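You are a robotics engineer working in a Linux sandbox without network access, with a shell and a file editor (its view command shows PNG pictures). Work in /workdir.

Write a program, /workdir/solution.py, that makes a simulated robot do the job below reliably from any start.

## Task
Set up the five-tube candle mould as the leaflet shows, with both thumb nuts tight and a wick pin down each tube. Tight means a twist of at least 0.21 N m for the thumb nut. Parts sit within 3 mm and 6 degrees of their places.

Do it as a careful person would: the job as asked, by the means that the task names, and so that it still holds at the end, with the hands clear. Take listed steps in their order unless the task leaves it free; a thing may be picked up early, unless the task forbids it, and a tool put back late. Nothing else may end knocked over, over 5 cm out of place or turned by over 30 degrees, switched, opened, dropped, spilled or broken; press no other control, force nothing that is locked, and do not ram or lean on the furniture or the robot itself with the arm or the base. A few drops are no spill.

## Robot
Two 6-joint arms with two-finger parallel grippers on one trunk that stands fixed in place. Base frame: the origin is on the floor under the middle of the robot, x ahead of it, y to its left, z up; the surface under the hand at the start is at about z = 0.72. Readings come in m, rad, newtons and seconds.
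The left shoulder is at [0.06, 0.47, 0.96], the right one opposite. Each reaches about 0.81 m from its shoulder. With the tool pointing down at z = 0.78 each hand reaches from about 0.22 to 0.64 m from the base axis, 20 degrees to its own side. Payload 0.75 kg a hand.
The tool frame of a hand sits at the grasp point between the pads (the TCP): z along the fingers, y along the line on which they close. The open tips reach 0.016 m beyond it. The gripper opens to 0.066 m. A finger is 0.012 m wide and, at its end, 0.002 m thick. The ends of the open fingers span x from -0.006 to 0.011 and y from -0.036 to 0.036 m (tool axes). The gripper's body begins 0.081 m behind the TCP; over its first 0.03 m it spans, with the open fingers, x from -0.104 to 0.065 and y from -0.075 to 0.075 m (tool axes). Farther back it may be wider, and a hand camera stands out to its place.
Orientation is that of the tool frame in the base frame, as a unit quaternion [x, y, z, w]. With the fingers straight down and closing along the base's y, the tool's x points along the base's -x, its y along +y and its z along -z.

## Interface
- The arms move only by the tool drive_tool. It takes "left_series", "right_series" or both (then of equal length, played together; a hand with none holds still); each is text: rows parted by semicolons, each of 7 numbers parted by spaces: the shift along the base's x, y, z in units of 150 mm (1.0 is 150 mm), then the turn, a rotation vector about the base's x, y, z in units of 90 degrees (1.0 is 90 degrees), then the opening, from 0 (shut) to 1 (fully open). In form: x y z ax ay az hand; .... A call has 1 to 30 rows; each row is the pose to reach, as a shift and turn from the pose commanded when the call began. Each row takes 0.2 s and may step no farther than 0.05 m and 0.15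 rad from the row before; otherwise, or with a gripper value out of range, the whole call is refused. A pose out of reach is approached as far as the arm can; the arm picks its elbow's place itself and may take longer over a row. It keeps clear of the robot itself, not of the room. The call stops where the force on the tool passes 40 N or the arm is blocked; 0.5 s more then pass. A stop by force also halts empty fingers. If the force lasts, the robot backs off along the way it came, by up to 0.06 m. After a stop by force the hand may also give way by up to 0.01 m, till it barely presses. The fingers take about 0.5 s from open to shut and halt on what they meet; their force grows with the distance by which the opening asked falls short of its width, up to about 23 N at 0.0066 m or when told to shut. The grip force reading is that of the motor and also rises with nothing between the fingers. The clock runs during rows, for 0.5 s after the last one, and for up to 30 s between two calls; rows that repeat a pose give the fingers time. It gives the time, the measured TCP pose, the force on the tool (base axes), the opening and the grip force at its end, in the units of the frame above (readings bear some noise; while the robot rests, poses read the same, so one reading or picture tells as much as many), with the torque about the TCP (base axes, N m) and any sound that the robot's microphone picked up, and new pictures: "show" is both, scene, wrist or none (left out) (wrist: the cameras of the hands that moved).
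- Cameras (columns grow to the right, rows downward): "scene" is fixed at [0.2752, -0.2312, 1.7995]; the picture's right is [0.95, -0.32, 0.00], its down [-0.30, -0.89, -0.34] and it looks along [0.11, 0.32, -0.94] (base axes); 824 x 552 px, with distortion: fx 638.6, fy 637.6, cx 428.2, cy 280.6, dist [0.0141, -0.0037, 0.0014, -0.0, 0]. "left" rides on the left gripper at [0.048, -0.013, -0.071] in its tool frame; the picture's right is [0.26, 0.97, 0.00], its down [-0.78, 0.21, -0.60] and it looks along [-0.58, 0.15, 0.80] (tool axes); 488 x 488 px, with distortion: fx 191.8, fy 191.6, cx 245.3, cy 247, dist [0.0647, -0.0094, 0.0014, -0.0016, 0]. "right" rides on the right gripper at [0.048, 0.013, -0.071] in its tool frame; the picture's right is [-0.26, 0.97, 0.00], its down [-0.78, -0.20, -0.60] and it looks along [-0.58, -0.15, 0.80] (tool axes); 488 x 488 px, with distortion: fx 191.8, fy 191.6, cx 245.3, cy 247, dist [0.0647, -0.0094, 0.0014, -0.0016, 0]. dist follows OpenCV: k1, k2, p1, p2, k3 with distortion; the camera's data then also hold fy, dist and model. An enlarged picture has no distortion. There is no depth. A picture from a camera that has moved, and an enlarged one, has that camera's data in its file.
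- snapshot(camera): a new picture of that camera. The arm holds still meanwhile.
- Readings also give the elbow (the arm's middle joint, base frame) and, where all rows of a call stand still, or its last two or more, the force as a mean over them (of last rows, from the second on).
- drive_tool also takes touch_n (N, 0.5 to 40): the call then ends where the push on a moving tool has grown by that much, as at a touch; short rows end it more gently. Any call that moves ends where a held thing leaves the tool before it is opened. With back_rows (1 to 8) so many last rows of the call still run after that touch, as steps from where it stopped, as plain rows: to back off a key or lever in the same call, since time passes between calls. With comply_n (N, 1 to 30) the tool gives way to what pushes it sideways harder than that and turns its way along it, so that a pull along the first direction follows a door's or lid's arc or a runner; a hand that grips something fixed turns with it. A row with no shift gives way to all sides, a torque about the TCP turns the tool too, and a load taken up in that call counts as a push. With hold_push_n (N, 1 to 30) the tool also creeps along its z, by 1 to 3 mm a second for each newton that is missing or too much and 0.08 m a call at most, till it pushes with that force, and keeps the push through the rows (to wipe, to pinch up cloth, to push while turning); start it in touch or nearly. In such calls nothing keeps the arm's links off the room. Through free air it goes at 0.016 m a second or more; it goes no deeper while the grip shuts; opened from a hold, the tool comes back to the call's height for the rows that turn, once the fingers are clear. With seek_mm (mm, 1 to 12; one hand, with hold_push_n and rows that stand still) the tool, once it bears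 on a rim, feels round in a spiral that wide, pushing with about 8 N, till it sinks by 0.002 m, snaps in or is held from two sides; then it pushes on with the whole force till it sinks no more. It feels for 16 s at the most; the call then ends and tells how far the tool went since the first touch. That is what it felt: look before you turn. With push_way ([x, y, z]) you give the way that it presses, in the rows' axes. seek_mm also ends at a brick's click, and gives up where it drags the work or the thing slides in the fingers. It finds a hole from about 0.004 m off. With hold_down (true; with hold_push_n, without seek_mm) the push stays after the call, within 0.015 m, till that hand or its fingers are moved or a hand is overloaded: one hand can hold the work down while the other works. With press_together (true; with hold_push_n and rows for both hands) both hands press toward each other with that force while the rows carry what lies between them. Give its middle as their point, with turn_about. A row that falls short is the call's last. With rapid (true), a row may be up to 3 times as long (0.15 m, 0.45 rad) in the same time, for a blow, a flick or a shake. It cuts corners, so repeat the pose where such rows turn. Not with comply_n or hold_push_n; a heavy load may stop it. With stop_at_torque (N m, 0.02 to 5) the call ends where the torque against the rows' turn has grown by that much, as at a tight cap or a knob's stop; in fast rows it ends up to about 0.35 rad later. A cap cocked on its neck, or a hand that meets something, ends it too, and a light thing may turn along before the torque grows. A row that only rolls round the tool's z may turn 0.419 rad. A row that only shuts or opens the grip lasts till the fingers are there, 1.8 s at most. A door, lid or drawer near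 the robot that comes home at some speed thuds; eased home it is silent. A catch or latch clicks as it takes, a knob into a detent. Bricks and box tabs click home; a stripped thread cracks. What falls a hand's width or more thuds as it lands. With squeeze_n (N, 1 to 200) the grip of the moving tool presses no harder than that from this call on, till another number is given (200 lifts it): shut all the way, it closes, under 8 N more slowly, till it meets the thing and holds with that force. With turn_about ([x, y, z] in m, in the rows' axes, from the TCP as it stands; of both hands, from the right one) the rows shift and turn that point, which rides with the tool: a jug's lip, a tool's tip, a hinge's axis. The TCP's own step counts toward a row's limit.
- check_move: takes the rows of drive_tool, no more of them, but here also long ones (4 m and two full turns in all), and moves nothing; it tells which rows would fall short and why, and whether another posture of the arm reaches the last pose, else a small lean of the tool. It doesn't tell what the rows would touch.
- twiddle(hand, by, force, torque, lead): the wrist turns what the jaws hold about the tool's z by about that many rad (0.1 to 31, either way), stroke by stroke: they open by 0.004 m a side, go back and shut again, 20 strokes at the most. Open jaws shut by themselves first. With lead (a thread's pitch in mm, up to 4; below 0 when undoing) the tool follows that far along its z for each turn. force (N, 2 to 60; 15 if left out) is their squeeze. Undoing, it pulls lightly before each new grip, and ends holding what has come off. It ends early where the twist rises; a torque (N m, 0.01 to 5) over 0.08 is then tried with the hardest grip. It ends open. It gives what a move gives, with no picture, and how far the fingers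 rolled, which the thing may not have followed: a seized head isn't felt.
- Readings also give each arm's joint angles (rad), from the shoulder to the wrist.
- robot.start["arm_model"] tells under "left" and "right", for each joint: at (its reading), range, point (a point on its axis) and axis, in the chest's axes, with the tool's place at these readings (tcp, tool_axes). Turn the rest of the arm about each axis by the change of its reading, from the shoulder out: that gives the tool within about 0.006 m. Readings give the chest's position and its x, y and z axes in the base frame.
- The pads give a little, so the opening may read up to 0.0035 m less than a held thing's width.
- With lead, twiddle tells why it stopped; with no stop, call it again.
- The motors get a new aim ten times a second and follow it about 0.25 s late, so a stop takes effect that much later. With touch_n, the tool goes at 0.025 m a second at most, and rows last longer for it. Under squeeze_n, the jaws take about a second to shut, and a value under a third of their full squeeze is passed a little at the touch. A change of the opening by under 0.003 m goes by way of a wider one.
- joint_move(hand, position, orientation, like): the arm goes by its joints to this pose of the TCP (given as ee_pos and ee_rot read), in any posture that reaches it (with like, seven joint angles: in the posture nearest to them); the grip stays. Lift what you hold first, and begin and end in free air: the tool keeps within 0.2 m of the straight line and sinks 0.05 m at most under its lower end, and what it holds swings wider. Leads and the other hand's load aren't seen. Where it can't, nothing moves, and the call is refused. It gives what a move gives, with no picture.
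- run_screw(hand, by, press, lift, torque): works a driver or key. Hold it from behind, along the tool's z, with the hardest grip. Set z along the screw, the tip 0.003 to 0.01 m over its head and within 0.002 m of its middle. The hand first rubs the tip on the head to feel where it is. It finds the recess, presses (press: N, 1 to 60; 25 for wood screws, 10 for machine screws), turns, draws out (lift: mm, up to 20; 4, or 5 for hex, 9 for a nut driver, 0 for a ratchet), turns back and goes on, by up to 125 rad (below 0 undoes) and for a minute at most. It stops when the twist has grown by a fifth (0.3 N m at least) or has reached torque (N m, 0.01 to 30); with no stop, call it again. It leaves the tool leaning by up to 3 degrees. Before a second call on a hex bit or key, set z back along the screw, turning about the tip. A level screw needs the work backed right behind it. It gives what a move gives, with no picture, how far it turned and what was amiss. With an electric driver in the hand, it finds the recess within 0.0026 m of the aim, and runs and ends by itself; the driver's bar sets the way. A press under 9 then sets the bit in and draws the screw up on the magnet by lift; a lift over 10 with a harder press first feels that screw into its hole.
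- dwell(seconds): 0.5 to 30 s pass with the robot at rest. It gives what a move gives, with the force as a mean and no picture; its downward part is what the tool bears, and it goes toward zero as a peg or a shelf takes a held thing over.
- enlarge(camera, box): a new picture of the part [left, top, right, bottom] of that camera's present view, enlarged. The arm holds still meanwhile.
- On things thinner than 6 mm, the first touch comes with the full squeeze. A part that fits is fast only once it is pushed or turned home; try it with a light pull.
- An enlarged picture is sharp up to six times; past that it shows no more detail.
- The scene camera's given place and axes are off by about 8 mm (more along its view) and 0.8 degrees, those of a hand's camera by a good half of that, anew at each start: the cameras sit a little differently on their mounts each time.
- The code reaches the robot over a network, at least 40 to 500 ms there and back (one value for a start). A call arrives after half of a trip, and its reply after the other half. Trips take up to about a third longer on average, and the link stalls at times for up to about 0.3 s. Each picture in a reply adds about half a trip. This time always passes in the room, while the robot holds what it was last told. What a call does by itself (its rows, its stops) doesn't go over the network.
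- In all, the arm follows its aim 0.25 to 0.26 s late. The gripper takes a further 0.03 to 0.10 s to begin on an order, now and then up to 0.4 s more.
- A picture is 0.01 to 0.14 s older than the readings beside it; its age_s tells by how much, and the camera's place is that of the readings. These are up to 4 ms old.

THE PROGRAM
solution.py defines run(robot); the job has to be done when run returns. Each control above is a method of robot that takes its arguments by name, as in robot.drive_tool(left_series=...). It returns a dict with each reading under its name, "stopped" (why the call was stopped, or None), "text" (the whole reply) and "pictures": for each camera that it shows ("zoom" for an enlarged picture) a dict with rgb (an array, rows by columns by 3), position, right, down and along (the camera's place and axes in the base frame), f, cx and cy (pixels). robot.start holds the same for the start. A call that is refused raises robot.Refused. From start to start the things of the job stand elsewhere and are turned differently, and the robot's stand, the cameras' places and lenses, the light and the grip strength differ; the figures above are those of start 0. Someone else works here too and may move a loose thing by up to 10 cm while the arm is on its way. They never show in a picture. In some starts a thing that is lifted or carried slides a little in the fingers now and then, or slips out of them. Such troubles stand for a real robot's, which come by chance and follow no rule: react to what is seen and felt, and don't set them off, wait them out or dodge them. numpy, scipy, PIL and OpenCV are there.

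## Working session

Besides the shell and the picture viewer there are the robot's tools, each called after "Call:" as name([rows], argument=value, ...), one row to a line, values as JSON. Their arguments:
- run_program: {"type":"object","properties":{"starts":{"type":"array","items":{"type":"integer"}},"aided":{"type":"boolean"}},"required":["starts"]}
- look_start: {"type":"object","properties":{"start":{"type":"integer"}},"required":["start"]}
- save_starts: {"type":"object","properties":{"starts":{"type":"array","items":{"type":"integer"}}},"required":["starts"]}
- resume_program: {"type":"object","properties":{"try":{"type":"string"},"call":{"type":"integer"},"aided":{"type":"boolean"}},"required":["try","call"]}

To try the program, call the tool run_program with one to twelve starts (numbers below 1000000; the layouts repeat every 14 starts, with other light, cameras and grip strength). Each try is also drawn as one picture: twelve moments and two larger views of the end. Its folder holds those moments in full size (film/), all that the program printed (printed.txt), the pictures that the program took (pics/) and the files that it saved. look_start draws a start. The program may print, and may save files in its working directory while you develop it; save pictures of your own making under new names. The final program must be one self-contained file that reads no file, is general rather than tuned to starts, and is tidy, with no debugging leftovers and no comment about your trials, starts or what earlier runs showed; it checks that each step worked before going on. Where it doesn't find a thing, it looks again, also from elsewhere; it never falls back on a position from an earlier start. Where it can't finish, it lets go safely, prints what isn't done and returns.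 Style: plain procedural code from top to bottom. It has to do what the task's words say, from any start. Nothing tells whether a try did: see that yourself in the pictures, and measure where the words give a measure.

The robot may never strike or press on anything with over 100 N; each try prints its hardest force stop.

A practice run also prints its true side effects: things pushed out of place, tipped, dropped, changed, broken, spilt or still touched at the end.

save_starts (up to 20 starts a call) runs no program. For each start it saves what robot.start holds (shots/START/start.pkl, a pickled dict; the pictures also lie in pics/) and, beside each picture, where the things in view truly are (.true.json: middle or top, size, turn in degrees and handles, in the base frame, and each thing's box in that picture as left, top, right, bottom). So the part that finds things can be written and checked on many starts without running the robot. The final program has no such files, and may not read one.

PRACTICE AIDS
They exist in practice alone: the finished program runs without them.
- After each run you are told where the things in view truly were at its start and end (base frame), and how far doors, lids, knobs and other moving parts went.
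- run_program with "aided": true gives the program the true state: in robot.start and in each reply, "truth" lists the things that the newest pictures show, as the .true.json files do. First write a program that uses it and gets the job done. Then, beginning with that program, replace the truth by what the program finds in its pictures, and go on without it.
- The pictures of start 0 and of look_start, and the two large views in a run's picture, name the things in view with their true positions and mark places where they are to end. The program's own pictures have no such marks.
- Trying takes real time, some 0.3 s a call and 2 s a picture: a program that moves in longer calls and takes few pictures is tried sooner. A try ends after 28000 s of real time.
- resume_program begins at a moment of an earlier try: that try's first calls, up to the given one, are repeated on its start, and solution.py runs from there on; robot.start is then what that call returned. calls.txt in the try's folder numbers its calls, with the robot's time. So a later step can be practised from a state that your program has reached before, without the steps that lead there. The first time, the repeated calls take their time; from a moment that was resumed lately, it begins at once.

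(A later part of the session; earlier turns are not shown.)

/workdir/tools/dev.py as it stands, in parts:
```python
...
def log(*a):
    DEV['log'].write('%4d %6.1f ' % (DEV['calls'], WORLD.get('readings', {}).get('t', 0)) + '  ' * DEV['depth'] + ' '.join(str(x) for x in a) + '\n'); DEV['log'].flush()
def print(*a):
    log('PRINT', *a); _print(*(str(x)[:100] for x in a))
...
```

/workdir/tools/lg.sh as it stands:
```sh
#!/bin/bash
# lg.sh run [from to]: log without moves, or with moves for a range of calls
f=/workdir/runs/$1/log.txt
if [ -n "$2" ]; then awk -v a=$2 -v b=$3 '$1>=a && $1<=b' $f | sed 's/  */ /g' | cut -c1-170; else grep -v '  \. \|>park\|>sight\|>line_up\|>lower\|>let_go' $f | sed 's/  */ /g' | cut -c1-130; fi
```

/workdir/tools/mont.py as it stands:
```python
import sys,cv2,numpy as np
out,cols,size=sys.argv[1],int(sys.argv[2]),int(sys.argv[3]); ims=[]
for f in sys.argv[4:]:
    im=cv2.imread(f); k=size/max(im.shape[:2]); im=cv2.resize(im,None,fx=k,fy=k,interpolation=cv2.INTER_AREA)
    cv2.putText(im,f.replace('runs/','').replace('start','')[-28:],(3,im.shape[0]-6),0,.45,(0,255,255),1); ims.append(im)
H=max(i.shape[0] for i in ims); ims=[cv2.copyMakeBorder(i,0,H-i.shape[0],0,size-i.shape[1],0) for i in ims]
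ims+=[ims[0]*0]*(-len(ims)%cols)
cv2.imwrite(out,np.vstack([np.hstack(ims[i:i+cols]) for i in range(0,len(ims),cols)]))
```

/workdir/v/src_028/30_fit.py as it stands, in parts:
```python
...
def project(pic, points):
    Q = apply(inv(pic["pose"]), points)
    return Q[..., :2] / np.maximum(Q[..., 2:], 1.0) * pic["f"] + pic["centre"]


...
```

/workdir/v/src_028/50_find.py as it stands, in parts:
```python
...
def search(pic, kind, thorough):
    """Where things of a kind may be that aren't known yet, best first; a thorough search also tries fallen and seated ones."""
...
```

View /tmp/a.jpg

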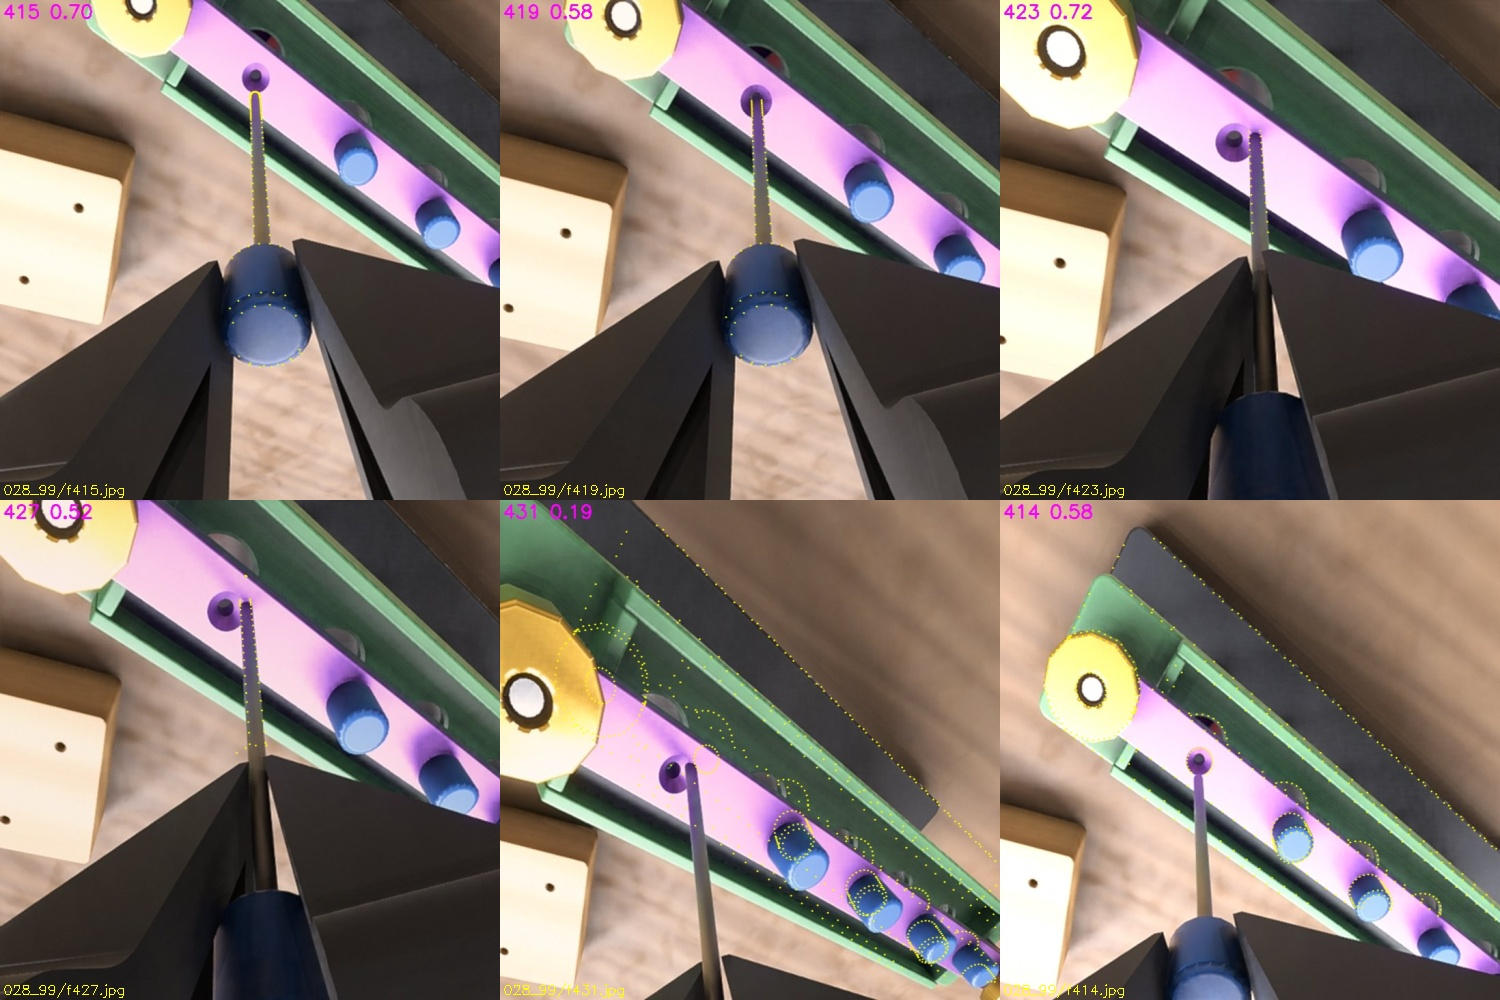

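```bash
cd /workdir; sed -n 83,98p src/20_shapes.py; tools/lg.sh 028_start109 1096 1131 | grep -v 'fit f.*XXX' | cut -c1-140
```

```text
    "bar": shape(
        [ring(x, 22, 4.42, 24) for x in SOCKETS] + [ring(x, 22, 4.2, 24) for x in POSTS]
        + [ring(x, 0.3, 8.95, 20) for x in POSTS] + [ring(x, 0, 4.2, 16) for x in POSTS]
        + [ring(x, 14, 2.2, 12) for x in SOCKETS] + [rectangle(131.6, 8.76, 22, 4, 50, 5), rectangle(132, 9, 14.9, 4, 24, 2)],
        [(x, 1, 13, 8.95, 4) for x in POSTS],
        [slab(-131.7, 131.7, -8.7, 8.7, 14, 22, 2)] + [cone(x, 0, 15, 8.9, 8.9) for x in POSTS]),
    "nut": shape(
        [ring(0, 14, 4.4, 24), dodecagon(14, 13.6), dodecagon(4.3, 14), ring(0, 0, 4.4, 16), ring(0, 0, 7, 24)],
        [(0, 5, 13, 13.8, 4)],
        [cone(0, 4, 14, 13.4, 13.4), cone(0, 0, 5, 7, 7)]),
    "pin": shape(
        [ring(0, 123, 5.2, 16), ring(0, 121.8, 6.4, 24), ring(0, 107.3, 6.3, 24), ring(0, 1, 1.35, 40)],
        [(0, 108, 121, 6.4, 8), (0, 24, 106, 1.4, 20), (0, 2, 24, 1.4, 14)],
        [cone(0, 106.8, 121.8, 6.25, 6.25), cone(0, 1, 108, 1.45, 1.45)]),
    "rack": shape(
        [ring(28 * i, 20, 13.4, 32, 28 * (-1) ** (i + 1)) for i in range(-2, 3)]
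1096 2114.8 fit f385 score 0.65 n 790 d [-0.1 -0.1 0. 0. 0. -0. ]
1096 2114.8 >sight_held right
1097 2114.8 fit f386 score 0.78 n 99 d [ 0.2 -0.1 0.2 -0.1 -0.1 0. ]
1097 2114.8 fit f387 score 0.69 n 102 d [ 1.4 -0.3 0.8 -0.1 -0.5 -0. ]
1097 2114.8 fit f388 score 0.64 n 108 d [ 3. -0.5 0. -0.2 -1.5 0. ]
1097 2114.8 fit f389 score 0.74 n 97 d [-0.9 0.1 -0.7 0. 0.2 0. ]
1097 2114.8 >line_up right [440.1 -81.2 875.3]/7 [[ 15.6 1.22 125.21]] 108.50 0.90
1098 2118.7 . dr r [439.7 -79.5 994.8] e [-0.4 1.8 1. ] [-0. -0.2 0.3] F [10. 11. 2.] Mz -0.06 g 11.4 f 22 
1099 2120.6 . dr r [440. -82. 986.9] e [ 0.3 -1.6 1.3] [ 0.1 0.2 -0.1] F [ 5. 5. -1.] Mz 0.05 g 11.4 f 22 
1100 2121.7 . dr r [440.7 -81.6 984.6] e [ 0.6 -0.2 -0.3] [-0. -0.1 -0. ] F [10. 11. 2.] Mz 0.05 g 11.4 f 22 
1100 2121.7 >lower_deep right [440.1 -81.2 875.3]/7 106 0
1100 2121.7 >lower right [440.1 -81.2 875.3]/7 [[ 15.6 1.22 125.21]] 99
1101 2123.5 . dr r [440.6 -81.6 979.7] e [ 0.4 -0.2 -1. ] [-0.1 -0.1 -0.1] F [10. 11. 2.] Mz 0.05 g 11.4 f 22 
1102 2125.2 . dr r [439.7 -80.4 976.2] e [-0.5 1. 0.5] [ 0.4 0.2 -0.1] F [11. 11. 2.] Mz 0.05 g 11.4 f 22 
1103 2126.3 . dr r [440.3 -81.3 973.7] e [ 0.2 -0. 0.9] [ 0.1 -0.1 -0.1] F [9. 8. 2.] Mz 0.06 g 11.4 f 22 
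1103 2126.3 <lower 98.44
1103 2126.3 >straighten right 749.09 106
1103 2126.3 >sight_held right
1104 2126.3 fit f390 score 0.65 n 68 d [-1.2 -0.3 0.1 -0.1 0.6 -0. ]
1104 2126.3 fit f391 score 0.66 n 63 d [-0.1 -0.5 2.1 -0.2 0.9 -0.1]
1104 2126.3 fit f392 score 0.48 n 60 d [-0.8 -0.3 0.1 -0.2 0.4 -0. ]
1104 2126.3 fit f393 score 0.60 n 67 d [-1.4 -0.3 0.2 -0.2 0.8 -0. ]
1104 2126.3 <straighten ([439.4 -81.6 875.2]/8 98.54)
1104 2126.3 >lower right [439.4 -81.6 875.2]/8 [[ 16.86 1.14 124.94]]
1105 2129.3 . dr r [439.4 -82.4 959.3] e [-0.9 -1.1 -2.4] [-0.5 0.5 0. ] F [-6. -6. -1.] Mz 0.09 g 11.4 f 22 
1106 2131.5 . dr r [442.5 -81. 948.3] e [2.1 0.3 0.9] [-0. -0.6 -0. ] F [2. 3. 4.] Mz 0.05 g 12.0 f 23 
1107 2133.5 . dr r [442.1 -80.3 939.1] e [1.1 0.7 2.9] [ 0.4 -0.3 -0.1] F [0. 1. 5.] Mz 0.12 g 11.7 f 23 
1108 2135.1 . dr r [441.8 -80. 934.8] e [-0.2 0.3 -1.2] [0. 0.1 0. ] F [4. 4. 4.] Mz 0.16 g 9.3 f 23 
1109 2137.3 . dr r [440.7 -81.1 919.8] e [-0.1 -0.1 -3. ] [-0.1 0.3 0. ] F [2. 3. 0.] Mz 0.03 g 5.8 f 14 
1110 2139.4 . dr r [444.7 -81.9 911.7] e [ 4. -0.8 3.9] [ 0.2 -0.7 -0.2] F [7. 6. 6.] Mz 0.09 g 1.8 f 23 
1111 2140.5 . dr r [444.5 -82. 909.8] e [-0.2 -0.1 0.1] [ 0.1 0. -0. ] F [5. 6. 7.] Mz 0.05 g 1.8 f 23 
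1112 2143.9 . dr r [443.4 -84.2 907.2] e [-1. -2.2 -2.5] [-0.2 0.4 -0.2] F [4. 3. 3.] Mz 0.07 g 1.9 f 23 
1113 2146.1 . dr r [444.7 -83. 903.7] e [ 2.7 -0.5 8.5] [ 0.2 -0.5 -0.1] F [-0. -1. 8.] Mz 0.03 g 1.8 f 23 
1114 2149.4 . dr r [443.7 -84.3 897.2] e [-1. -1.3 -6.5] [-0.2 0.3 0.1] F [2. 1. 3.] Mz -0.02 g 1.8 f 23 
1115 2151.1 . dr r [443.8 -84. 895.7] e [ 1.4 -0.8 2.5] [-0.1 -0.1 -0.1] F [-0. -4. 5.] Mz 0.13 g 1.8 f 23 
1116 2152.3 . dr r [444.6 -83.9 893.9] e [0.8 0.1 1.7] [ 0.1 -0.1 -0. ] F [4. 1. 8.] Mz 0.12 g 1.9 f 24 
1117 2155.6 . dr r [443.6 -84.7 889.4] e [-0.9 -0.9 -4.5] [ 0. 0.3 -0.1] F [2. 0. 5.] Mz -0.04 g 1.8 f 23 
1118 2157.3 . dr r [443.6 -84.8 887.8] e [ 0.8 -1. 2.4] [-0.3 -0.2 0.1] F [ 1. -1. 6.] Mz 0.02 g 1.8 f 23 
1119 2158.4 . dr r [444.1 -84.3 886.3] e [0.5 0.5 2.2] [ 0.1 -0.1 0. ] F [ 3. -1. 6.] Mz 0.01 g 1.8 f 23 
1120 2161.8 . dr r [443.7 -85.1 881.7] e [-0.4 -0.9 -4.6] [ 0.2 0.4 -0.3] F [4. 2. 3.] Mz 0.07 g 1.8 f 23 
1121 2163.4 . dr r [443.8 -84.7 880.3] e [ 0.6 -0.5 2.6] [-0.2 -0.2 0. ] F [ 1. -4. 5.] Mz 0.08 g 1.8 f 23 
1122 2164.6 . dr r [444.7 -84.1 879. ] e [0.9 0.6 2.1] [ 0.1 -0.2 -0. ] F [ 2. -3. 8.] Mz 0.05 g 1.8 f 23 
1123 2167.8 . dr r [443.8 -85.1 874.3] e [-0.9 -1. -4.7] [-0.1 0.4 -0.2] F [-3. -7. 3.] Mz 0.06 g 1.8 f 23 
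1124 2169.6 . dr r [444.4 -84.3 872.6] e [0.7 0.8 2.3] [ 0.1 -0.1 0. ] F [ 1. -3. 4.] Mz 0.01 g 1.8 f 23 
1125 2170.7 . dr r [445. -84. 871.8] e [0.6 0.3 2.9] [ 0.1 -0.1 -0. ] F [ 4. -0. 9.] Mz 0.02 g 1.8 f 23 
1125 2170.7 <lower -3.35
1125 2170.7 <lower_deep -3.35
1125 2170.7 >let_go right
1126 2171.8 . dr r [444.7 -84.2 872.1] e [-0.3 -0.2 -1.7] [-0.1 0. 0. ] F [ 1. -2. -4.] Mz -0.02 g 1.8 f 22 
1127 2173.3 . dr r [439. -79.3 872.2] e [-6. 4.7 -1.6] [-0.1 0.2 0.8] F [ 4. 2. -1.] Mz -0.01 g 19.7 f 0 
1128 2175.6 . dr r [439.5 -81.6 899.8] e [-5.6 2.4 -6.9] [-0.4 0.7 0.5] F [-0. 2. -4.] Mz 0.01 g 19.7 f 0 
1129 2177.3 . dr r [444.6 -83.4 907.5] e [-0.4 0.6 0.7] [ 0.1 -0.1 -0. ] F [ 2. 3. -5.] Mz 0.04 g 19.7 f 0 
1129 2177.3 >check_seat right pin@[442. -81. 746.] -40
1130 2177.3 fit f394 score 0.22 n 52 d [-0.1 1.4 -0.2 -1.3 -0.1 0. ]
1130 2177.3 >sight_mould right [442.4 -81. 745.7]/2
1131 2177.3 fit f395 score 0.56 n 502 d [-0.1 0.2 -0.2 0.1 -0. -0. ]
1131 2177.3 fit f396 score 0.25 n 38 d [ 0.4 1. 0.4 -2.4 6.6 -0. ]
1131 2177.3 fit f397 score 0.26 n 66 d [ 1.3 -0.5 0.8 0.2 -0.4 0. ]
1131 2177.3 fit f398 score 0.26 n 64 d [ 1.2 -0.1 1.1 0.3 -0.4 0. ]
1131 2177.3 fit f399 score 0.29 n 62 d [ 1.2 0.6 -0.2 0.1 -0.6 0. ]
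1131 2177.3 fit f400 score 0.24 n 57 d [ 0.2 0.5 -0.2 0.2 -0.1 0. ]
1131 2177.3 fit f401 score 0.25 n 58 d [-0. 0.8 -0.5 0.1 -0.1 0. ]
1131 2177.3 fit f402 score 0.25 n 50 d [ 0.1 0.6 0.5 0.5 -0. 0. ]
1131 2177.3 fit f403 score 0.26 n 50 d [ 1.4 0. 0.8 0.4 -0.6 0. ]
1131 2177.3 fit f404 score 0.28 n 51 d [ 0.9 1.1 -0.6 0.3 -0.6 0. ]
1131 2177.3 fit f405 score 0.27 n 54 d [ 0.3 0.7 -0. 0.3 -0.3 -0. ]
1131 2177.3 fit f406 score 0.30 n 47 d [ 0.7 0.2 0. 0.2 -0.4 -0. ]
1131 2177.3 PRINT Setback: the pin does not sit in its place
1131 2177.3 >survey
1131 2177.3 >park left
1131 2177.3 >park right
```

```bash
cd /workdir; tools/lg.sh 028_start104 940 972 | cut -c1-140
```

```text
 940 1568.6 fit f332 score 0.79 n 106 d [ 0. 0.1 -0.2 0. 0.1 -0. ]
 940 1568.6 fit f333 score 0.70 n 113 d [ 1.9 0.8 0.7 0.3 -0.8 -0. ]
 940 1568.6 fit f334 score 0.63 n 121 d [ 4.3 1.5 0.2 0.7 -2. -0. ]
 940 1568.6 fit f335 score 0.75 n 99 d [-2.1 -0.6 -0.5 -0.2 1. 0. ]
 940 1568.6 >line_up right [449.4 27.5 874.4]/30 [[ 59.25 -0.73 108.59]] 108.50 0.90
 941 1570.6 . dr r [449. 27.8 992.7] e [-0.4 0.3 -0.2] [-0.1 0.2 0.2] F [2. 3. 4.] Mz 0.03 g 11.7 f 26 
 942 1572.3 . dr r [450.1 28.2 986.6] e [0.7 0.5 3. ] [0.2 0. 0. ] F [ 8. 14. 2.] Mz 0.05 g 11.7 f 26 
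 943 1573.1 . dr r [449.5 27.7 980.8] e [-0.4 -0. -3.2] [-0.1 0.1 0.2] F [10. 16. 2.] Mz 0.05 g 11.7 f 26 
 943 1573.1 >lower_deep right [449.4 27.5 874.4]/30 106 0
 943 1573.1 >lower right [449.4 27.5 874.4]/30 [[ 59.25 -0.73 108.59]] 99
 944 1574.6 . dr r [449.7 27.7 977.7] e [ 0.2 -0. 0.9] [ 0.1 -0. -0.1] F [10. 15. 2.] Mz 0.05 g 11.7 f 26 
 945 1576.0 . dr r [449.7 27.3 973.5] e [ 0. -0.4 -0.2] [-0.1 -0. 0.1] F [ 9. 15. 2.] Mz 0.05 g 11.7 f 26 
 946 1576.9 . dr r [449.7 27.4 971.6] e [ 0.1 0.1 -0.3] [ 0.1 -0. 0. ] F [10. 16. 2.] Mz 0.01 g 11.7 f 26 
 946 1576.9 <lower 97.24
 946 1576.9 >straighten right 750.73 106
 946 1576.9 >sight_held right
 947 1576.9 fit f336 score 0.71 n 72 d [ 0.6 0.5 -0.1 0.2 -0.2 -0. ]
 947 1576.9 fit f337 score 0.55 n 72 d [-0.1 0.3 0.2 0.1 0.1 0. ]
 947 1576.9 fit f338 score 0.48 n 77 d [-0.9 0.1 -0.5 0.1 0.3 0. ]
 947 1576.9 fit f339 score 0.67 n 72 d [ 0.2 0.4 -0.4 0.2 -0.2 0. ]
 947 1576.9 <straighten ([449.9 27.6 874.5]/30 97.13)
 947 1576.9 >lower right [449.9 27.6 874.5]/30 [[ 58.62 -0.61 109.07]]
 948 1579.2 . dr r [450.3 27. 961.7] e [ 0.5 -0.4 2. ] [-0. -0.2 -0.1] F [0. 1. 3.] Mz 0.06 g 11.7 f 26 
 949 1580.1 . dr r [450.2 26.9 957.6] e [-0. -0.1 -0.1] [ 0. 0.1 -0. ] F [0. 0. 3.] Mz 0.04 g 11.7 f 26 
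 950 1582.0 . dr r [450.1 26.9 945.2] e [-0.2 -0. -0.4] [-0. -0.1 0.1] F [0. 1. 4.] Mz 0.05 g 11.7 f 25 
 951 1583.8 . dr r [453.4 27.1 939.4] e [3.3 0.3 6.2] [ 0.5 -0.5 -0.1] F [1. 1. 6.] Mz 0.06 g 12.3 f 27 
 952 1586.9 . dr r [453.3 26.5 935.8] e [-0. -0.6 -3.6] [-0.1 0.2 -0.3] F [0. 1. 4.] Mz 0.09 g 12.3 f 26 
 953 1588.7 . dr r [452.5 27.5 930.5] e [1.4 1.1 6.7] [ 0.5 -0.5 -0.1] F [2. 2. 7.] Mz 0.07 g 12.2 f 26 
 954 1591.8 . dr r [453.2 27.7 927.6] e [ 0.7 0.2 -2.9] [-0.1 -0. 0. ] F [3. 3. 6.] Mz 0.25 g 9.4 f 26 
 955 1593.7 . dr r [452.6 27.1 921.2] e [1.3 0.7 5.5] [ 0.4 -0.3 0.1] F [2. 1. 7.] Mz 0.08 g 8.8 f 25 
 956 1596.7 . dr r [450.5 25.9 913.2] e [-2.1 -1.2 -7.9] [-0.6 0.7 -0.1] F [2. 4. 4.] Mz 0.07 g 7.6 f 21 
 957 1598.6 . dr r [451.2 27.2 907.5] e [0.7 1.3 6.3] [ 0.4 -0.4 0.3] F [2. 2. 6.] Mz 0.11 g 7.2 f 19 
 958 1601.6 . dr r [449.6 22.7 896.8] e [ -1.5 -4.5 -10.7] [-1.2 1. -0.4] F [ 0. -1. 4.] Mz 0.01 g 2.5 f 8 
 959 1603.1 . dr r [451.2 23.8 893.7] e [ 0.1 -1.7 1. ] [-0.7 0.1 -0.2] F [-4. -7. 4.] Mz 0.0 g 2.8 f 9 
 960 1604.6 . dr r [452.8 24.2 889.5] e [ 1.4 -1.6 -0.2] [-0.2 -0.1 0. ] F [-5. -8. 4.] Mz 0.02 g 2.9 f 9 
 961 1606.0 . dr r [453.9 24.8 886.3] e [ 1.8 -0.7 0.8] [ 0.2 -0.1 -0.4] F [-3. -5. 5.] Mz 0.01 g 2.8 f 8 
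 962 1607.5 . dr r [455.3 25.2 883.3] e [2.3 0.1 1. ] [ 0.2 -0.4 0.1] F [ 3. -0. 4.] Mz 0.04 g 2.9 f 9 
 963 1608.9 . dr r [455.2 25.1 879.9] e [1.6 0.3 0.6] [ 0.4 -0.3 0.2] F [4. 3. 4.] Mz 0.03 g 2.9 f 8 
 964 1610.4 . dr r [453.3 23.8 876.5] e [-0.6 -0.5 0.6] [ 0.1 0.2 -0.3] F [-5. -8. 4.] Mz 0.11 g 2.6 f 8 
 965 1611.8 . dr r [452.9 24.1 875.3] e [-0.4 0.4 2.8] [-0. 0. -0.1] F [-5. -9. 7.] Mz 0.03 g 2.4 f 8 
 966 1612.7 . dr r [453.7 24.4 875.2] e [0.8 0.3 2.6] [ 0. -0.3 0.1] F [-2. -4. 10.] Mz 0.03 g 2.6 f 8 
 966 1612.7 <lower 0.79
 966 1612.7 <lower_deep 0.79
 966 1612.7 >let_go right
 967 1613.5 . dr r [454.4 24.8 875.5] e [ 0.7 0.4 -1.7] [ 0.1 -0.1 0.2] F [ 4. 1. -1.] Mz -0.07 g 2.4 f 8 
 968 1614.8 . dr r [449.7 29.2 876.1] e [-4. 4.8 -1.1] [0.6 0. 0.5] F [ 4. 5. -2.] Mz 0.06 g 19.6 f 0 
 969 1616.9 . dr r [447.4 25.2 899.8] e [ -6.3 0.8 -10.5] [-0.8 0.7 0.6] F [ 1. 2. -5.] Mz 0.11 g 19.6 f 0 
 970 1618.3 . dr r [452.6 25.3 911. ] e [-1.1 0.9 0.8] [-0.1 0.2 -0.1] F [ 1. 3. -4.] Mz 0.09 g 19.6 f 0 
 970 1618.3 >check_seat right pin@[453. 30. 752.] -40
 971 1618.3 fit f340 score 0.33 n 69 d [-0.8 1.3 -1. -1.2 -0.9 -0. ]
 971 1618.3 >sight_mould right [453.1 29.8 751.5]/2
 972 1618.3 fit f341 score 0.60 n 832 d [ 0.4 0.4 0. 0.2 -0.1 -0. ]
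 972 1618.3 fit f342 score 0.32 n 68 d [ 0.4 1.3 3.9 -7.7 14.1 -0. ]
 972 1618.3 fit f343 score 0.30 n 69 d [ 1.3 0.6 1.4 0.6 -0.5 0. ]
 972 1618.3 fit f344 score 0.34 n 69 d [ 1. 0. -1. -0.2 -0.4 0. ]
 972 1618.3 fit f345 score 0.29 n 69 d [ 0.2 1. -2. 0. -0.2 0. ]
 972 1618.3 fit f346 score 0.28 n 73 d [ 1.2 0.2 -0.4 0.1 -0.6 -0. ]
 972 1618.3 fit f347 score 0.30 n 72 d [ 1.3 0.2 1.1 0.1 -0.7 -0. ]
 972 1618.3 fit f348 score 0.33 n 70 d [ 0.9 0. -0.9 -0.1 -0.5 0. ]
 972 1618.3 fit f349 score 0.29 n 59 d [ 2.2 0.4 -1.5 -0.3 -0. 0. ]
 972 1618.3 fit f350 score 0.37 n 63 d [ 0.9 0.3 0.1 0.1 -0.6 0. ]
 972 1618.3 fit f351 score 0.34 n 62 d [-0.5 -1.2 -0.4 -0.5 0.1 -0. ]
 972 1618.3 fit f352 score 0.34 n 46 d [-0.7 -0.2 0.2 -0. 0.2 0. ]
 972 1618.3 PRINT Setback: the pin does not sit in its place
 972 1618.3 >survey
 972 1618.3 >park left
 972 1618.3 >park right
```

```bash
cd /workdir; python3 tools/mont.py /tmp/a.jpg 2 640 runs/028_start109/f394.jpg runs/028_start109/f395.jpg runs/028_start104/f340.jpg runs/028_start104/f341.jpg; tools/lg.sh 028_start104 | awk '$1>=972 && $1<=1165' | grep -v 'fit f\|look_closer\|STOCK gone new missing' | cut -c1-120 | head -50
```

```text
 972 1618.3 PRINT Setback: the pin does not sit in its place
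 972 1618.3 >survey
 983 1624.6 >find_mould {}
 983 1624.6 STOCK gone pin@[452. 34. 779.] new missing ['pin']
 983 1624.6 SET ba0.58/156 tr0.71/247 ba0.82/228 se0.40/14 se0.47/14 se0.56/14 se0.50/16 se0.37/12 nu0.75/108 nu0.69/108
1024 1766.2 STEP pin
1024 1766.2 >plan_halt pin@[ 616. -184. 724.] [458.3 149.6 750.8]/0
1024 1766.2 <plan_halt {cost=9.16 hand=right spot=[451.7 29.8 750.8]/0}
1024 1766.2 >take right pin@[ 616. -184. 724.] [ 612.8 -186.8 851.3]/31
1038 1794.3 >set_in right -40
1063 1829.5 <lower 98.27
1063 1829.5 >straighten right 750.88 106
1064 1829.5 <straighten ([450.3 28.3 876.6]/24 98.39)
1071 1849.1 <lower 80.35
1071 1849.1 <lower_deep 80.35
1080 1860.7 <lower 101.57
1083 1866.0 <lower 97.00
1083 1866.0 >straighten right 751.10 106
1084 1866.0 <straighten ([449.5 27.8 876.8]/24 96.93)
1091 1885.5 <lower 79.91
1091 1885.5 <lower_deep 79.91
1100 1896.3 <lower 102.48
1126 1941.6 <lower 104.67
1126 1941.6 >straighten right 751.11 106
1128 1943.5 <straighten ([444.3 25.5 876.2]/27 105.27)
1128 1943.5 <lower_deep 105.27
1129 1945.0 PRINT Setback: the pin does not go in
1129 1945.0 >survey
1141 1951.1 >find_mould {}
1141 1951.1 SET ba0.58/156 tr0.72/247 ba0.82/228 se0.48/14 se0.49/14 se0.56/14 se0.51/16 se0.30/12 nu0.75/108 nu0.69/108
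1141 1951.1 >put_down right
1151 1971.0 <lower 33.87
1151 1971.0 >straighten right 723.96 42
1152 1971.0 <straighten ([ 616.8 -184.7 849.2]/27 33.95)
1160 1983.6 <lower 0.03
1160 1983.6 <lower_deep 0.03
1163 1987.8 STEP pin
1163 1987.8 >plan_halt pin@[ 622. -181. 724.] [458.2 149.6 751.1]/0
1163 1987.8 <plan_halt {cost=11.62 hand=right spot=[453.8 69.8 751.1]/0}
1163 1987.8 >take right pin@[ 622. -181. 724.] [ 617.8 -187.1 850.8]/40
```

View /tmp/a.jpg

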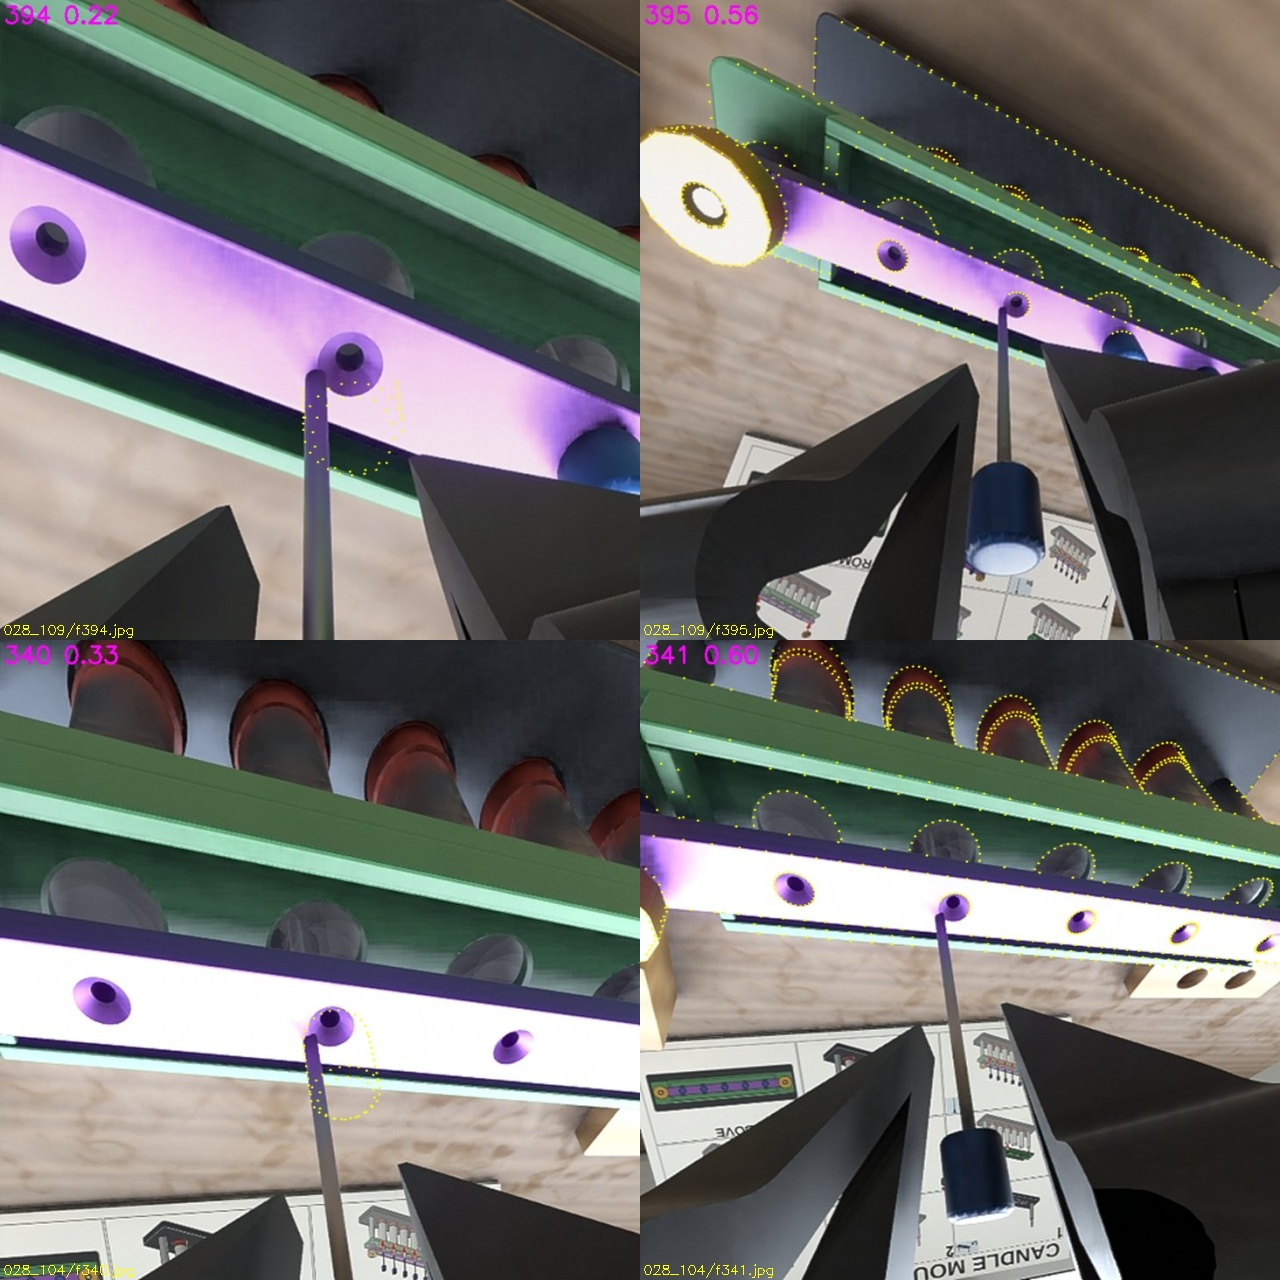

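```bash
cd /workdir; cat > tools/pins.py <<'E'
import sys,re,glob,numpy as np
num=r'[-+]?\d*\.?\d+'
def moves(lines):
    for l in lines:
        m=re.search(r'\. dr (\w) \[(.*?)\] e \[(.*?)\] \[(.*?)\] F \[(.*?)\] Mz (\S+) g (\S+) f (\S+)',l)
        if m:
            a=lambda s:np.array([float(x) for x in s.split()])
            yield dict(n=int(l.split()[0]),t=float(l.split()[1]),h=m[1],p=a(m[2]),e=a(m[3]),r=a(m[4]),F=a(m[5]),g=float(m[7]),f=float(m[8]))
def descents(run):
    L=open(run+'/log.txt').read().split('\n'); kind=None; out=[]; cur=None
    for l in L:
        if '>take ' in l: kind=l.split('>take ')[1].split()[1].split('@')[0]
        if '>set_in' in l and kind=='pin': cur=None; out.append(dict(lines=[],slot=l.split()[-1])); on=True
        elif out and not out[-1].get('done'):
            if '>lower' in l and 'goal' not in out[-1]:
                out[-1]['goal']=np.array([float(x) for x in re.search(r'\[(.*?)\]',l)[1].split()]); out[-1]['lean']=re.search(r'\]/(\d+)',l)[1]
            if '>let_go' in l or 'PRINT' in l or '<lower_deep' in l or '<lower_pin' in l: out[-1]['done']=1
            elif 'goal' in out[-1]: out[-1]['lines'].append(l)
    return [dict(d,m=list(moves(d['lines']))) for d in out if 'goal' in d]
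if __name__=='__main__':
  for R in sys.argv[1:]:
    for run in sorted(glob.glob('/workdir/runs/%s_start*'%R)):
        s=[]
        for d in descents(run):
            m=d['m']
            if not m: continue
            g=np.array([x['g'] for x in m]); i=np.argmax(np.abs(g-g[0])>0.25)
            s.append('%s%s:%d'%(m[0]['h'],d['lean'],len(m))+(' [%+.1f@%.0f #%d end %.1f]'%(g[i]-g[0],m[i]['p'][2]-d['goal'][2],m[i]['n'],g[-1]) if i else ''))
        if s: print(run[14:], 'f%.0f'%m[0]['f'] if m else '', ' '.join(s))
E
python3 tools/pins.py 017 018 021 023 028
```

```text
017_start31 f32 r30:18 r30:21
018_start29 f20 r30:20 r22:14 r10:17 r4:16 [+0.3@61 #1189 end 12.0] r4:15
018_start30 f33 r43:20 r48:21 l6:15 r44:15 l9:15 r43:21 l0:15 r48:23 [+0.3@75 #1414 end 11.8]
018_start31 f32 r29:20 [-0.6@5 #1058 end 11.1] r31:16 r19:16 r13:16 r1:16
018_start32 f33 r45:21 r41:24 r36:20 r29:19 r22:17
018_start33 f22 r1:14 r14:15 r12:15 r17:15 r18:15
018_start34 f27 r27:18 l28:15 r47:18 r40:15 r27:17 r28:15
018_start35 f32 r4:17 r8:15 r4:16 r6:15 r16:15
018_start36 f33 r38:15 r30:16 r25:16 r23:15 r19:14
018_start37 f26 r19:15 r12:17 r4:15 r9:16 r0:15 r8:15
018_start38 f32 r46:20 r49:14 [-0.4@72 #1039 end 5.8] r47:6 [-2.4@74 #1136 end 2.5] r46:13 [-0.4@68 #1213 end 5.4]
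018_start39 f33 r32:18 r21:17 r19:15 r7:15 r1:18
021_start52 f33 r49:21 r38:20 r27:19 r18:20 r11:19
021_start54 f33 r27:23 l31:21 [+0.5@1 #1237 end 11.9] r49:56 r38:19 r28:23 r21:19
021_start55 f33 r23:28 l21:19 r24:21 l23:19 r43:22 [+0.5@2 #1324 end 12.3] r32:19 r25:19
021_start56 f32 r43:52 [+0.3@7 #1358 end 11.9] l35:19 r46:21 l31:38 r44:22 l32:19 r44:55 r37:23
021_start57 f33 r30:19 r21:19 r12:21 r1:20 r2:19 [-0.5@100 #1209 end 11.6]
021_start58 f33 r44:42 [+0.6@7 #978 end 11.4] l11:19 r44:71 [+0.5@23 #1105 end 11.4] l2:19 r43:28 l16:19 r44:48 [+0.5@13 #1389 end 11.8] l10:19 r44:35
021_start59 f28 r30:19 r21:18 r15:21 r6:21 [-0.5@-1 #1139 end 11.7] r0:19
021_start60 f20 r44:27 r36:21 [+0.9@2 #1165 end 12.4] r30:22 r28:21 r24:21
021_start61 f28 r0:19 r6:19 r15:19 r14:19 r20:19
021_start62 f29 r29:19 l26:19 r49:30 [+1.2@8 #1141 end 12.0] l5:18 r37:25 [+0.4@3 #1292 end 11.9] r31:50 r22:8 r20:9 r26:19
021_start63 f22 r2:19 r2:19 r1:19 r2:19 r1:18
023_start64 f32 r39:17 r30:17 r24:17 r19:15 r22:18
023_start66 f32 r47:16 r37:17 r27:17 r19:18 r9:17
023_start67 f32 r30:18 r20:19 r12:18 r6:18 r0:19
023_start68 f28 r30:17 l30:17 r45:15 r37:17 r31:17 r25:16
023_start69 f20 r25:24 l21:15 r24:19 l21:15 r42:20 r33:18 r24:17
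023_start70 f32 r48:18 l48:16 r48:16 l42:18 r47:18 l44:17 r48:19 r48:18
023_start71 f31 r30:32 [-2.4@69 #1002 end 2.0]
023_start72 f32 r42:16 l14:17 r43:17 l0:15 r43:17 l0:15 r43:19 l1:14 r40:24
023_start74 f33 r41:17 r37:17 r34:17 r28:16 r24:18
023_start75 f26 r0:18 r6:15 r15:17 r23:15
028_start100 f33 r44:18 l15:15 r45:17 l0:15 r45:25 l1:15 r48:18 r44:28
028_start101 f22 r30:19 r24:18 r16:18 r7:17 r2:14
028_start103 f33 r2:20 r8:18 r13:15 r13:17 r19:17
028_start104 f24 r30:22 [+0.6@65 #951 end 2.6] r24:23 r42:20 l21:16 r47:42 [+0.5@19 #1311 end 11.7] l6:18 r40:15
028_start105 f32 r2:25 r1:19 r3:15 r2:16 r2:17
028_start107 f28 r13:15 r4:17 r1:18 r1:18 r0:16
028_start108 f23 r47:17 r37:23 r28:16 [-0.7@98 #1324 end 11.5] r19:20 r11:16
028_start109 f22 r31:17 r25:28 r16:18 r7:24 [+0.6@73 #1106 end 1.8] r1:37 [+0.7@105 #1214 end 11.8]
028_start88 f26 r42:18 r36:17 [+0.5@97 #1071 end 11.7] r33:16 r27:16 r23:17
028_start98 f30 r48:16 l32:18 r50:16 l32:19 r47:16 l33:25 r49:19 r38:24
028_start99 f22 r27:40 r21:17 r9:18 r1:15 r3:36 [+0.8@90 #1138 end 2.7]
```

```bash
cd /workdir; grep 'TRUE\|THING pin' runs/028_start104/log.txt | grep -i pin | cut -c1-140; tools/lg.sh 028_start104 972 1130 | grep 'sight_mould' -A1 | grep 'fit f' | cut -c1-60; ls runs/028_start104/o*.jpg; tools/lg.sh 028_start104 972 984 | grep ' dr ' | cut -c1-130;  tools/lg.sh 023_start71 992 1004 | grep ' dr \|lower' | cut -c1-130
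```

```text
1972 3180.2 THING pin 0 [454.5  69.2 750.1   0.    0.   86.9] [ 0.   0.  28.6  0.   0.   0. ]
1972 3180.2 THING pin None [ 548.  -239.1  724.4   -0.3   -0.5  -89.4] 
1972 3180.2 THING pin 80 [458.8 149.1 750.1   0.    0.   86.9] [80.   0.  28.6  0.   0.   0. ]
1972 3180.2 THING pin 40 [456.7 109.1 750.1   0.    0.   86.9] [40.   0.  28.6  0.   0.   0. ]
1973 3180.2 TRUE wick pin [0.453, 0.028, 0.81] -76.0 0
1973 3180.2 TRUE wick pin [0.456, 0.068, 0.81] -114.0 0
1973 3180.2 TRUE wick pin [0.546, -0.24, 0.785] 157.0 1
1973 3180.2 TRUE wick pin [0.46, 0.148, 0.81] -123.0 0
1973 3180.2 TRUE wick pin [0.458, 0.108, 0.81] -143.0 0
1044 1802.9 fit f562 score 0.66 n 678 d [-0.6 0.4 0.2 0.1 -0
1075 1853.5 fit f571 score 0.66 n 715 d [-0. 0.1 0.2 0.2 -0.
1095 1890.1 fit f580 score 0.66 n 744 d [ 0.1 0.6 0. 0.2 -0.
runs/028_start104/o0060.jpg
runs/028_start104/o0262.jpg
runs/028_start104/o0450.jpg
runs/028_start104/o0499.jpg
runs/028_start104/o0553.jpg
runs/028_start104/o0920.jpg
runs/028_start104/o0983.jpg
runs/028_start104/o1141.jpg
runs/028_start104/o1354.jpg
runs/028_start104/o1528.jpg
runs/028_start104/o1549.jpg
runs/028_start104/o1613.jpg
runs/028_start104/o1636.jpg
runs/028_start104/o1696.jpg
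runs/028_start104/o1718.jpg
runs/028_start104/o1779.jpg
runs/028_start104/o1799.jpg
runs/028_start104/o1856.jpg
runs/028_start104/o1877.jpg
runs/028_start104/o1936.jpg
 973 1624.6 . dr r [ 62.3 -199.2 1001.6] e [2.3 0.8 1.6] [ 0.4 0. -0.4] F [1. 7. 2.] Mz -0.06 g 19.6 f 0 
 984 1642.8 . dr r [ 536.6 -192. 987.1] e [-0.3 -1.1 -0.3] [-0.2 0. 0.2] F [-1. 0. 0.] Mz -0.04 g 66.0 f 0 
 992 1639.1 . dr r [351.2 84.6 989.5] e [ 0.2 -0.1 4.5] [0. 0.1 0. ] F [1. 0. 2.] Mz -0.05 g 11.9 f 32 
 993 1640.5 . dr r [352. 84.6 983.9] e [ 0.7 -0. 0.2] [ 0.1 -0.1 0.1] F [ 6. 13. 3.] Mz 0.05 g 11.9 f 31 
 993 1640.5 >lower_deep right [351.5 84.2 875. ]/30 106 0
 993 1640.5 >lower right [351.5 84.2 875. ]/30 [[ 58.73 -0.15 110.41]] 99
 994 1642.0 . dr r [352.5 84.5 981.1] e [1. 0.1 1.2] [ 0.1 -0.1 -0.2] F [ 7. 11. 3.] Mz 0.03 g 11.9 f 31 
 995 1643.5 . dr r [352. 83.9 975. ] e [ 0.2 -0.5 -2.1] [-0.1 0. -0.2] F [ 7. 12. 2.] Mz -0.04 g 11.9 f 31 
 996 1644.4 . dr r [351.9 83.7 970.1] e [ 0. -0.4 -2.4] [-0.1 0. -0.1] F [5. 8. 3.] Mz -0.02 g 11.9 f 31 
 996 1644.4 <lower 95.13
 998 1645.9 . dr r [351.5 86.1 969.6] e [-0.8 -0.6 -0.7] [ 0.1 -0. 0.3] F [ -8. -14. -3.] Mz 0.07 g 11.9 f 31 
 998 1645.9 >lower right [352.2 86.7 875. ]/28 [[ 55.83 -0.22 111.86]]
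 999 1647.7 . dr r [351.4 87. 957.3] e [-0.1 0.9 -0.3] [-0. 0.2 0.2] F [4. 4. 4.] Mz -0.08 g 11.9 f 30 
1000 1649.6 . dr r [349.7 90.4 953.5] e [-1.6 3.5 8.3] [ 0.9 -0.1 0.3] F [2. 3. 6.] Mz 0.07 g 11.9 f 32 
1001 1652.8 . dr r [349.3 90.4 950.1] e [-0.4 -0. -3.4] [-0.2 -0.2 -0.1] F [2. 3. 4.] Mz -0.18 g 11.9 f 32 
1002 1655.2 . dr r [350.3 89.1 943.7] e [-0.1 1.4 5.5] [ 0.5 -0.2 -0.3] F [-2. -1. 5.] Mz -0.17 g 9.5 f 33 
1003 1658.3 . dr r [349.2 89.8 943.1] e [-1.1 0.7 -0.6] [-0. -0. 0.4] F [-5. -6. 3.] Mz 0.12 g 9.1 f 32 
1004 1661.5 . dr r [348. 89.8 941.7] e [-1.2 0. -1.3] [-0.1 0.2 0.1] F [0. 1. 4.] Mz -0.22 g 8.8 f 32 
```

```bash
cd /workdir; cat > /tmp/c.py <<'E'
import pickle,cv2,numpy as np,sys
exec(open('/workdir/tools/off.py').read())
ims=[]
for n in (983,1141,1354):
    pic,th,t=pickle.load(open('/workdir/runs/028_start104/o%04d.pkl'%n,'rb'))
    u=project(pic,np.array([[453.,60,870]]))[0].astype(int)
    ims.append(cv2.resize(pic['rgb'][u[1]-280:u[1]+220,u[0]-250:u[0]+250,::-1],(500,500)))
for f in (562,571,580): ims.append(cv2.resize(cv2.imread('/workdir/runs/028_start104/f%d.jpg'%f),(500,500)))
cv2.imwrite('/tmp/a.jpg',np.vstack([np.hstack(ims[:3]),np.hstack(ims[3:])]))
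E
python3 /tmp/c.py
```

```text
(no output)
```

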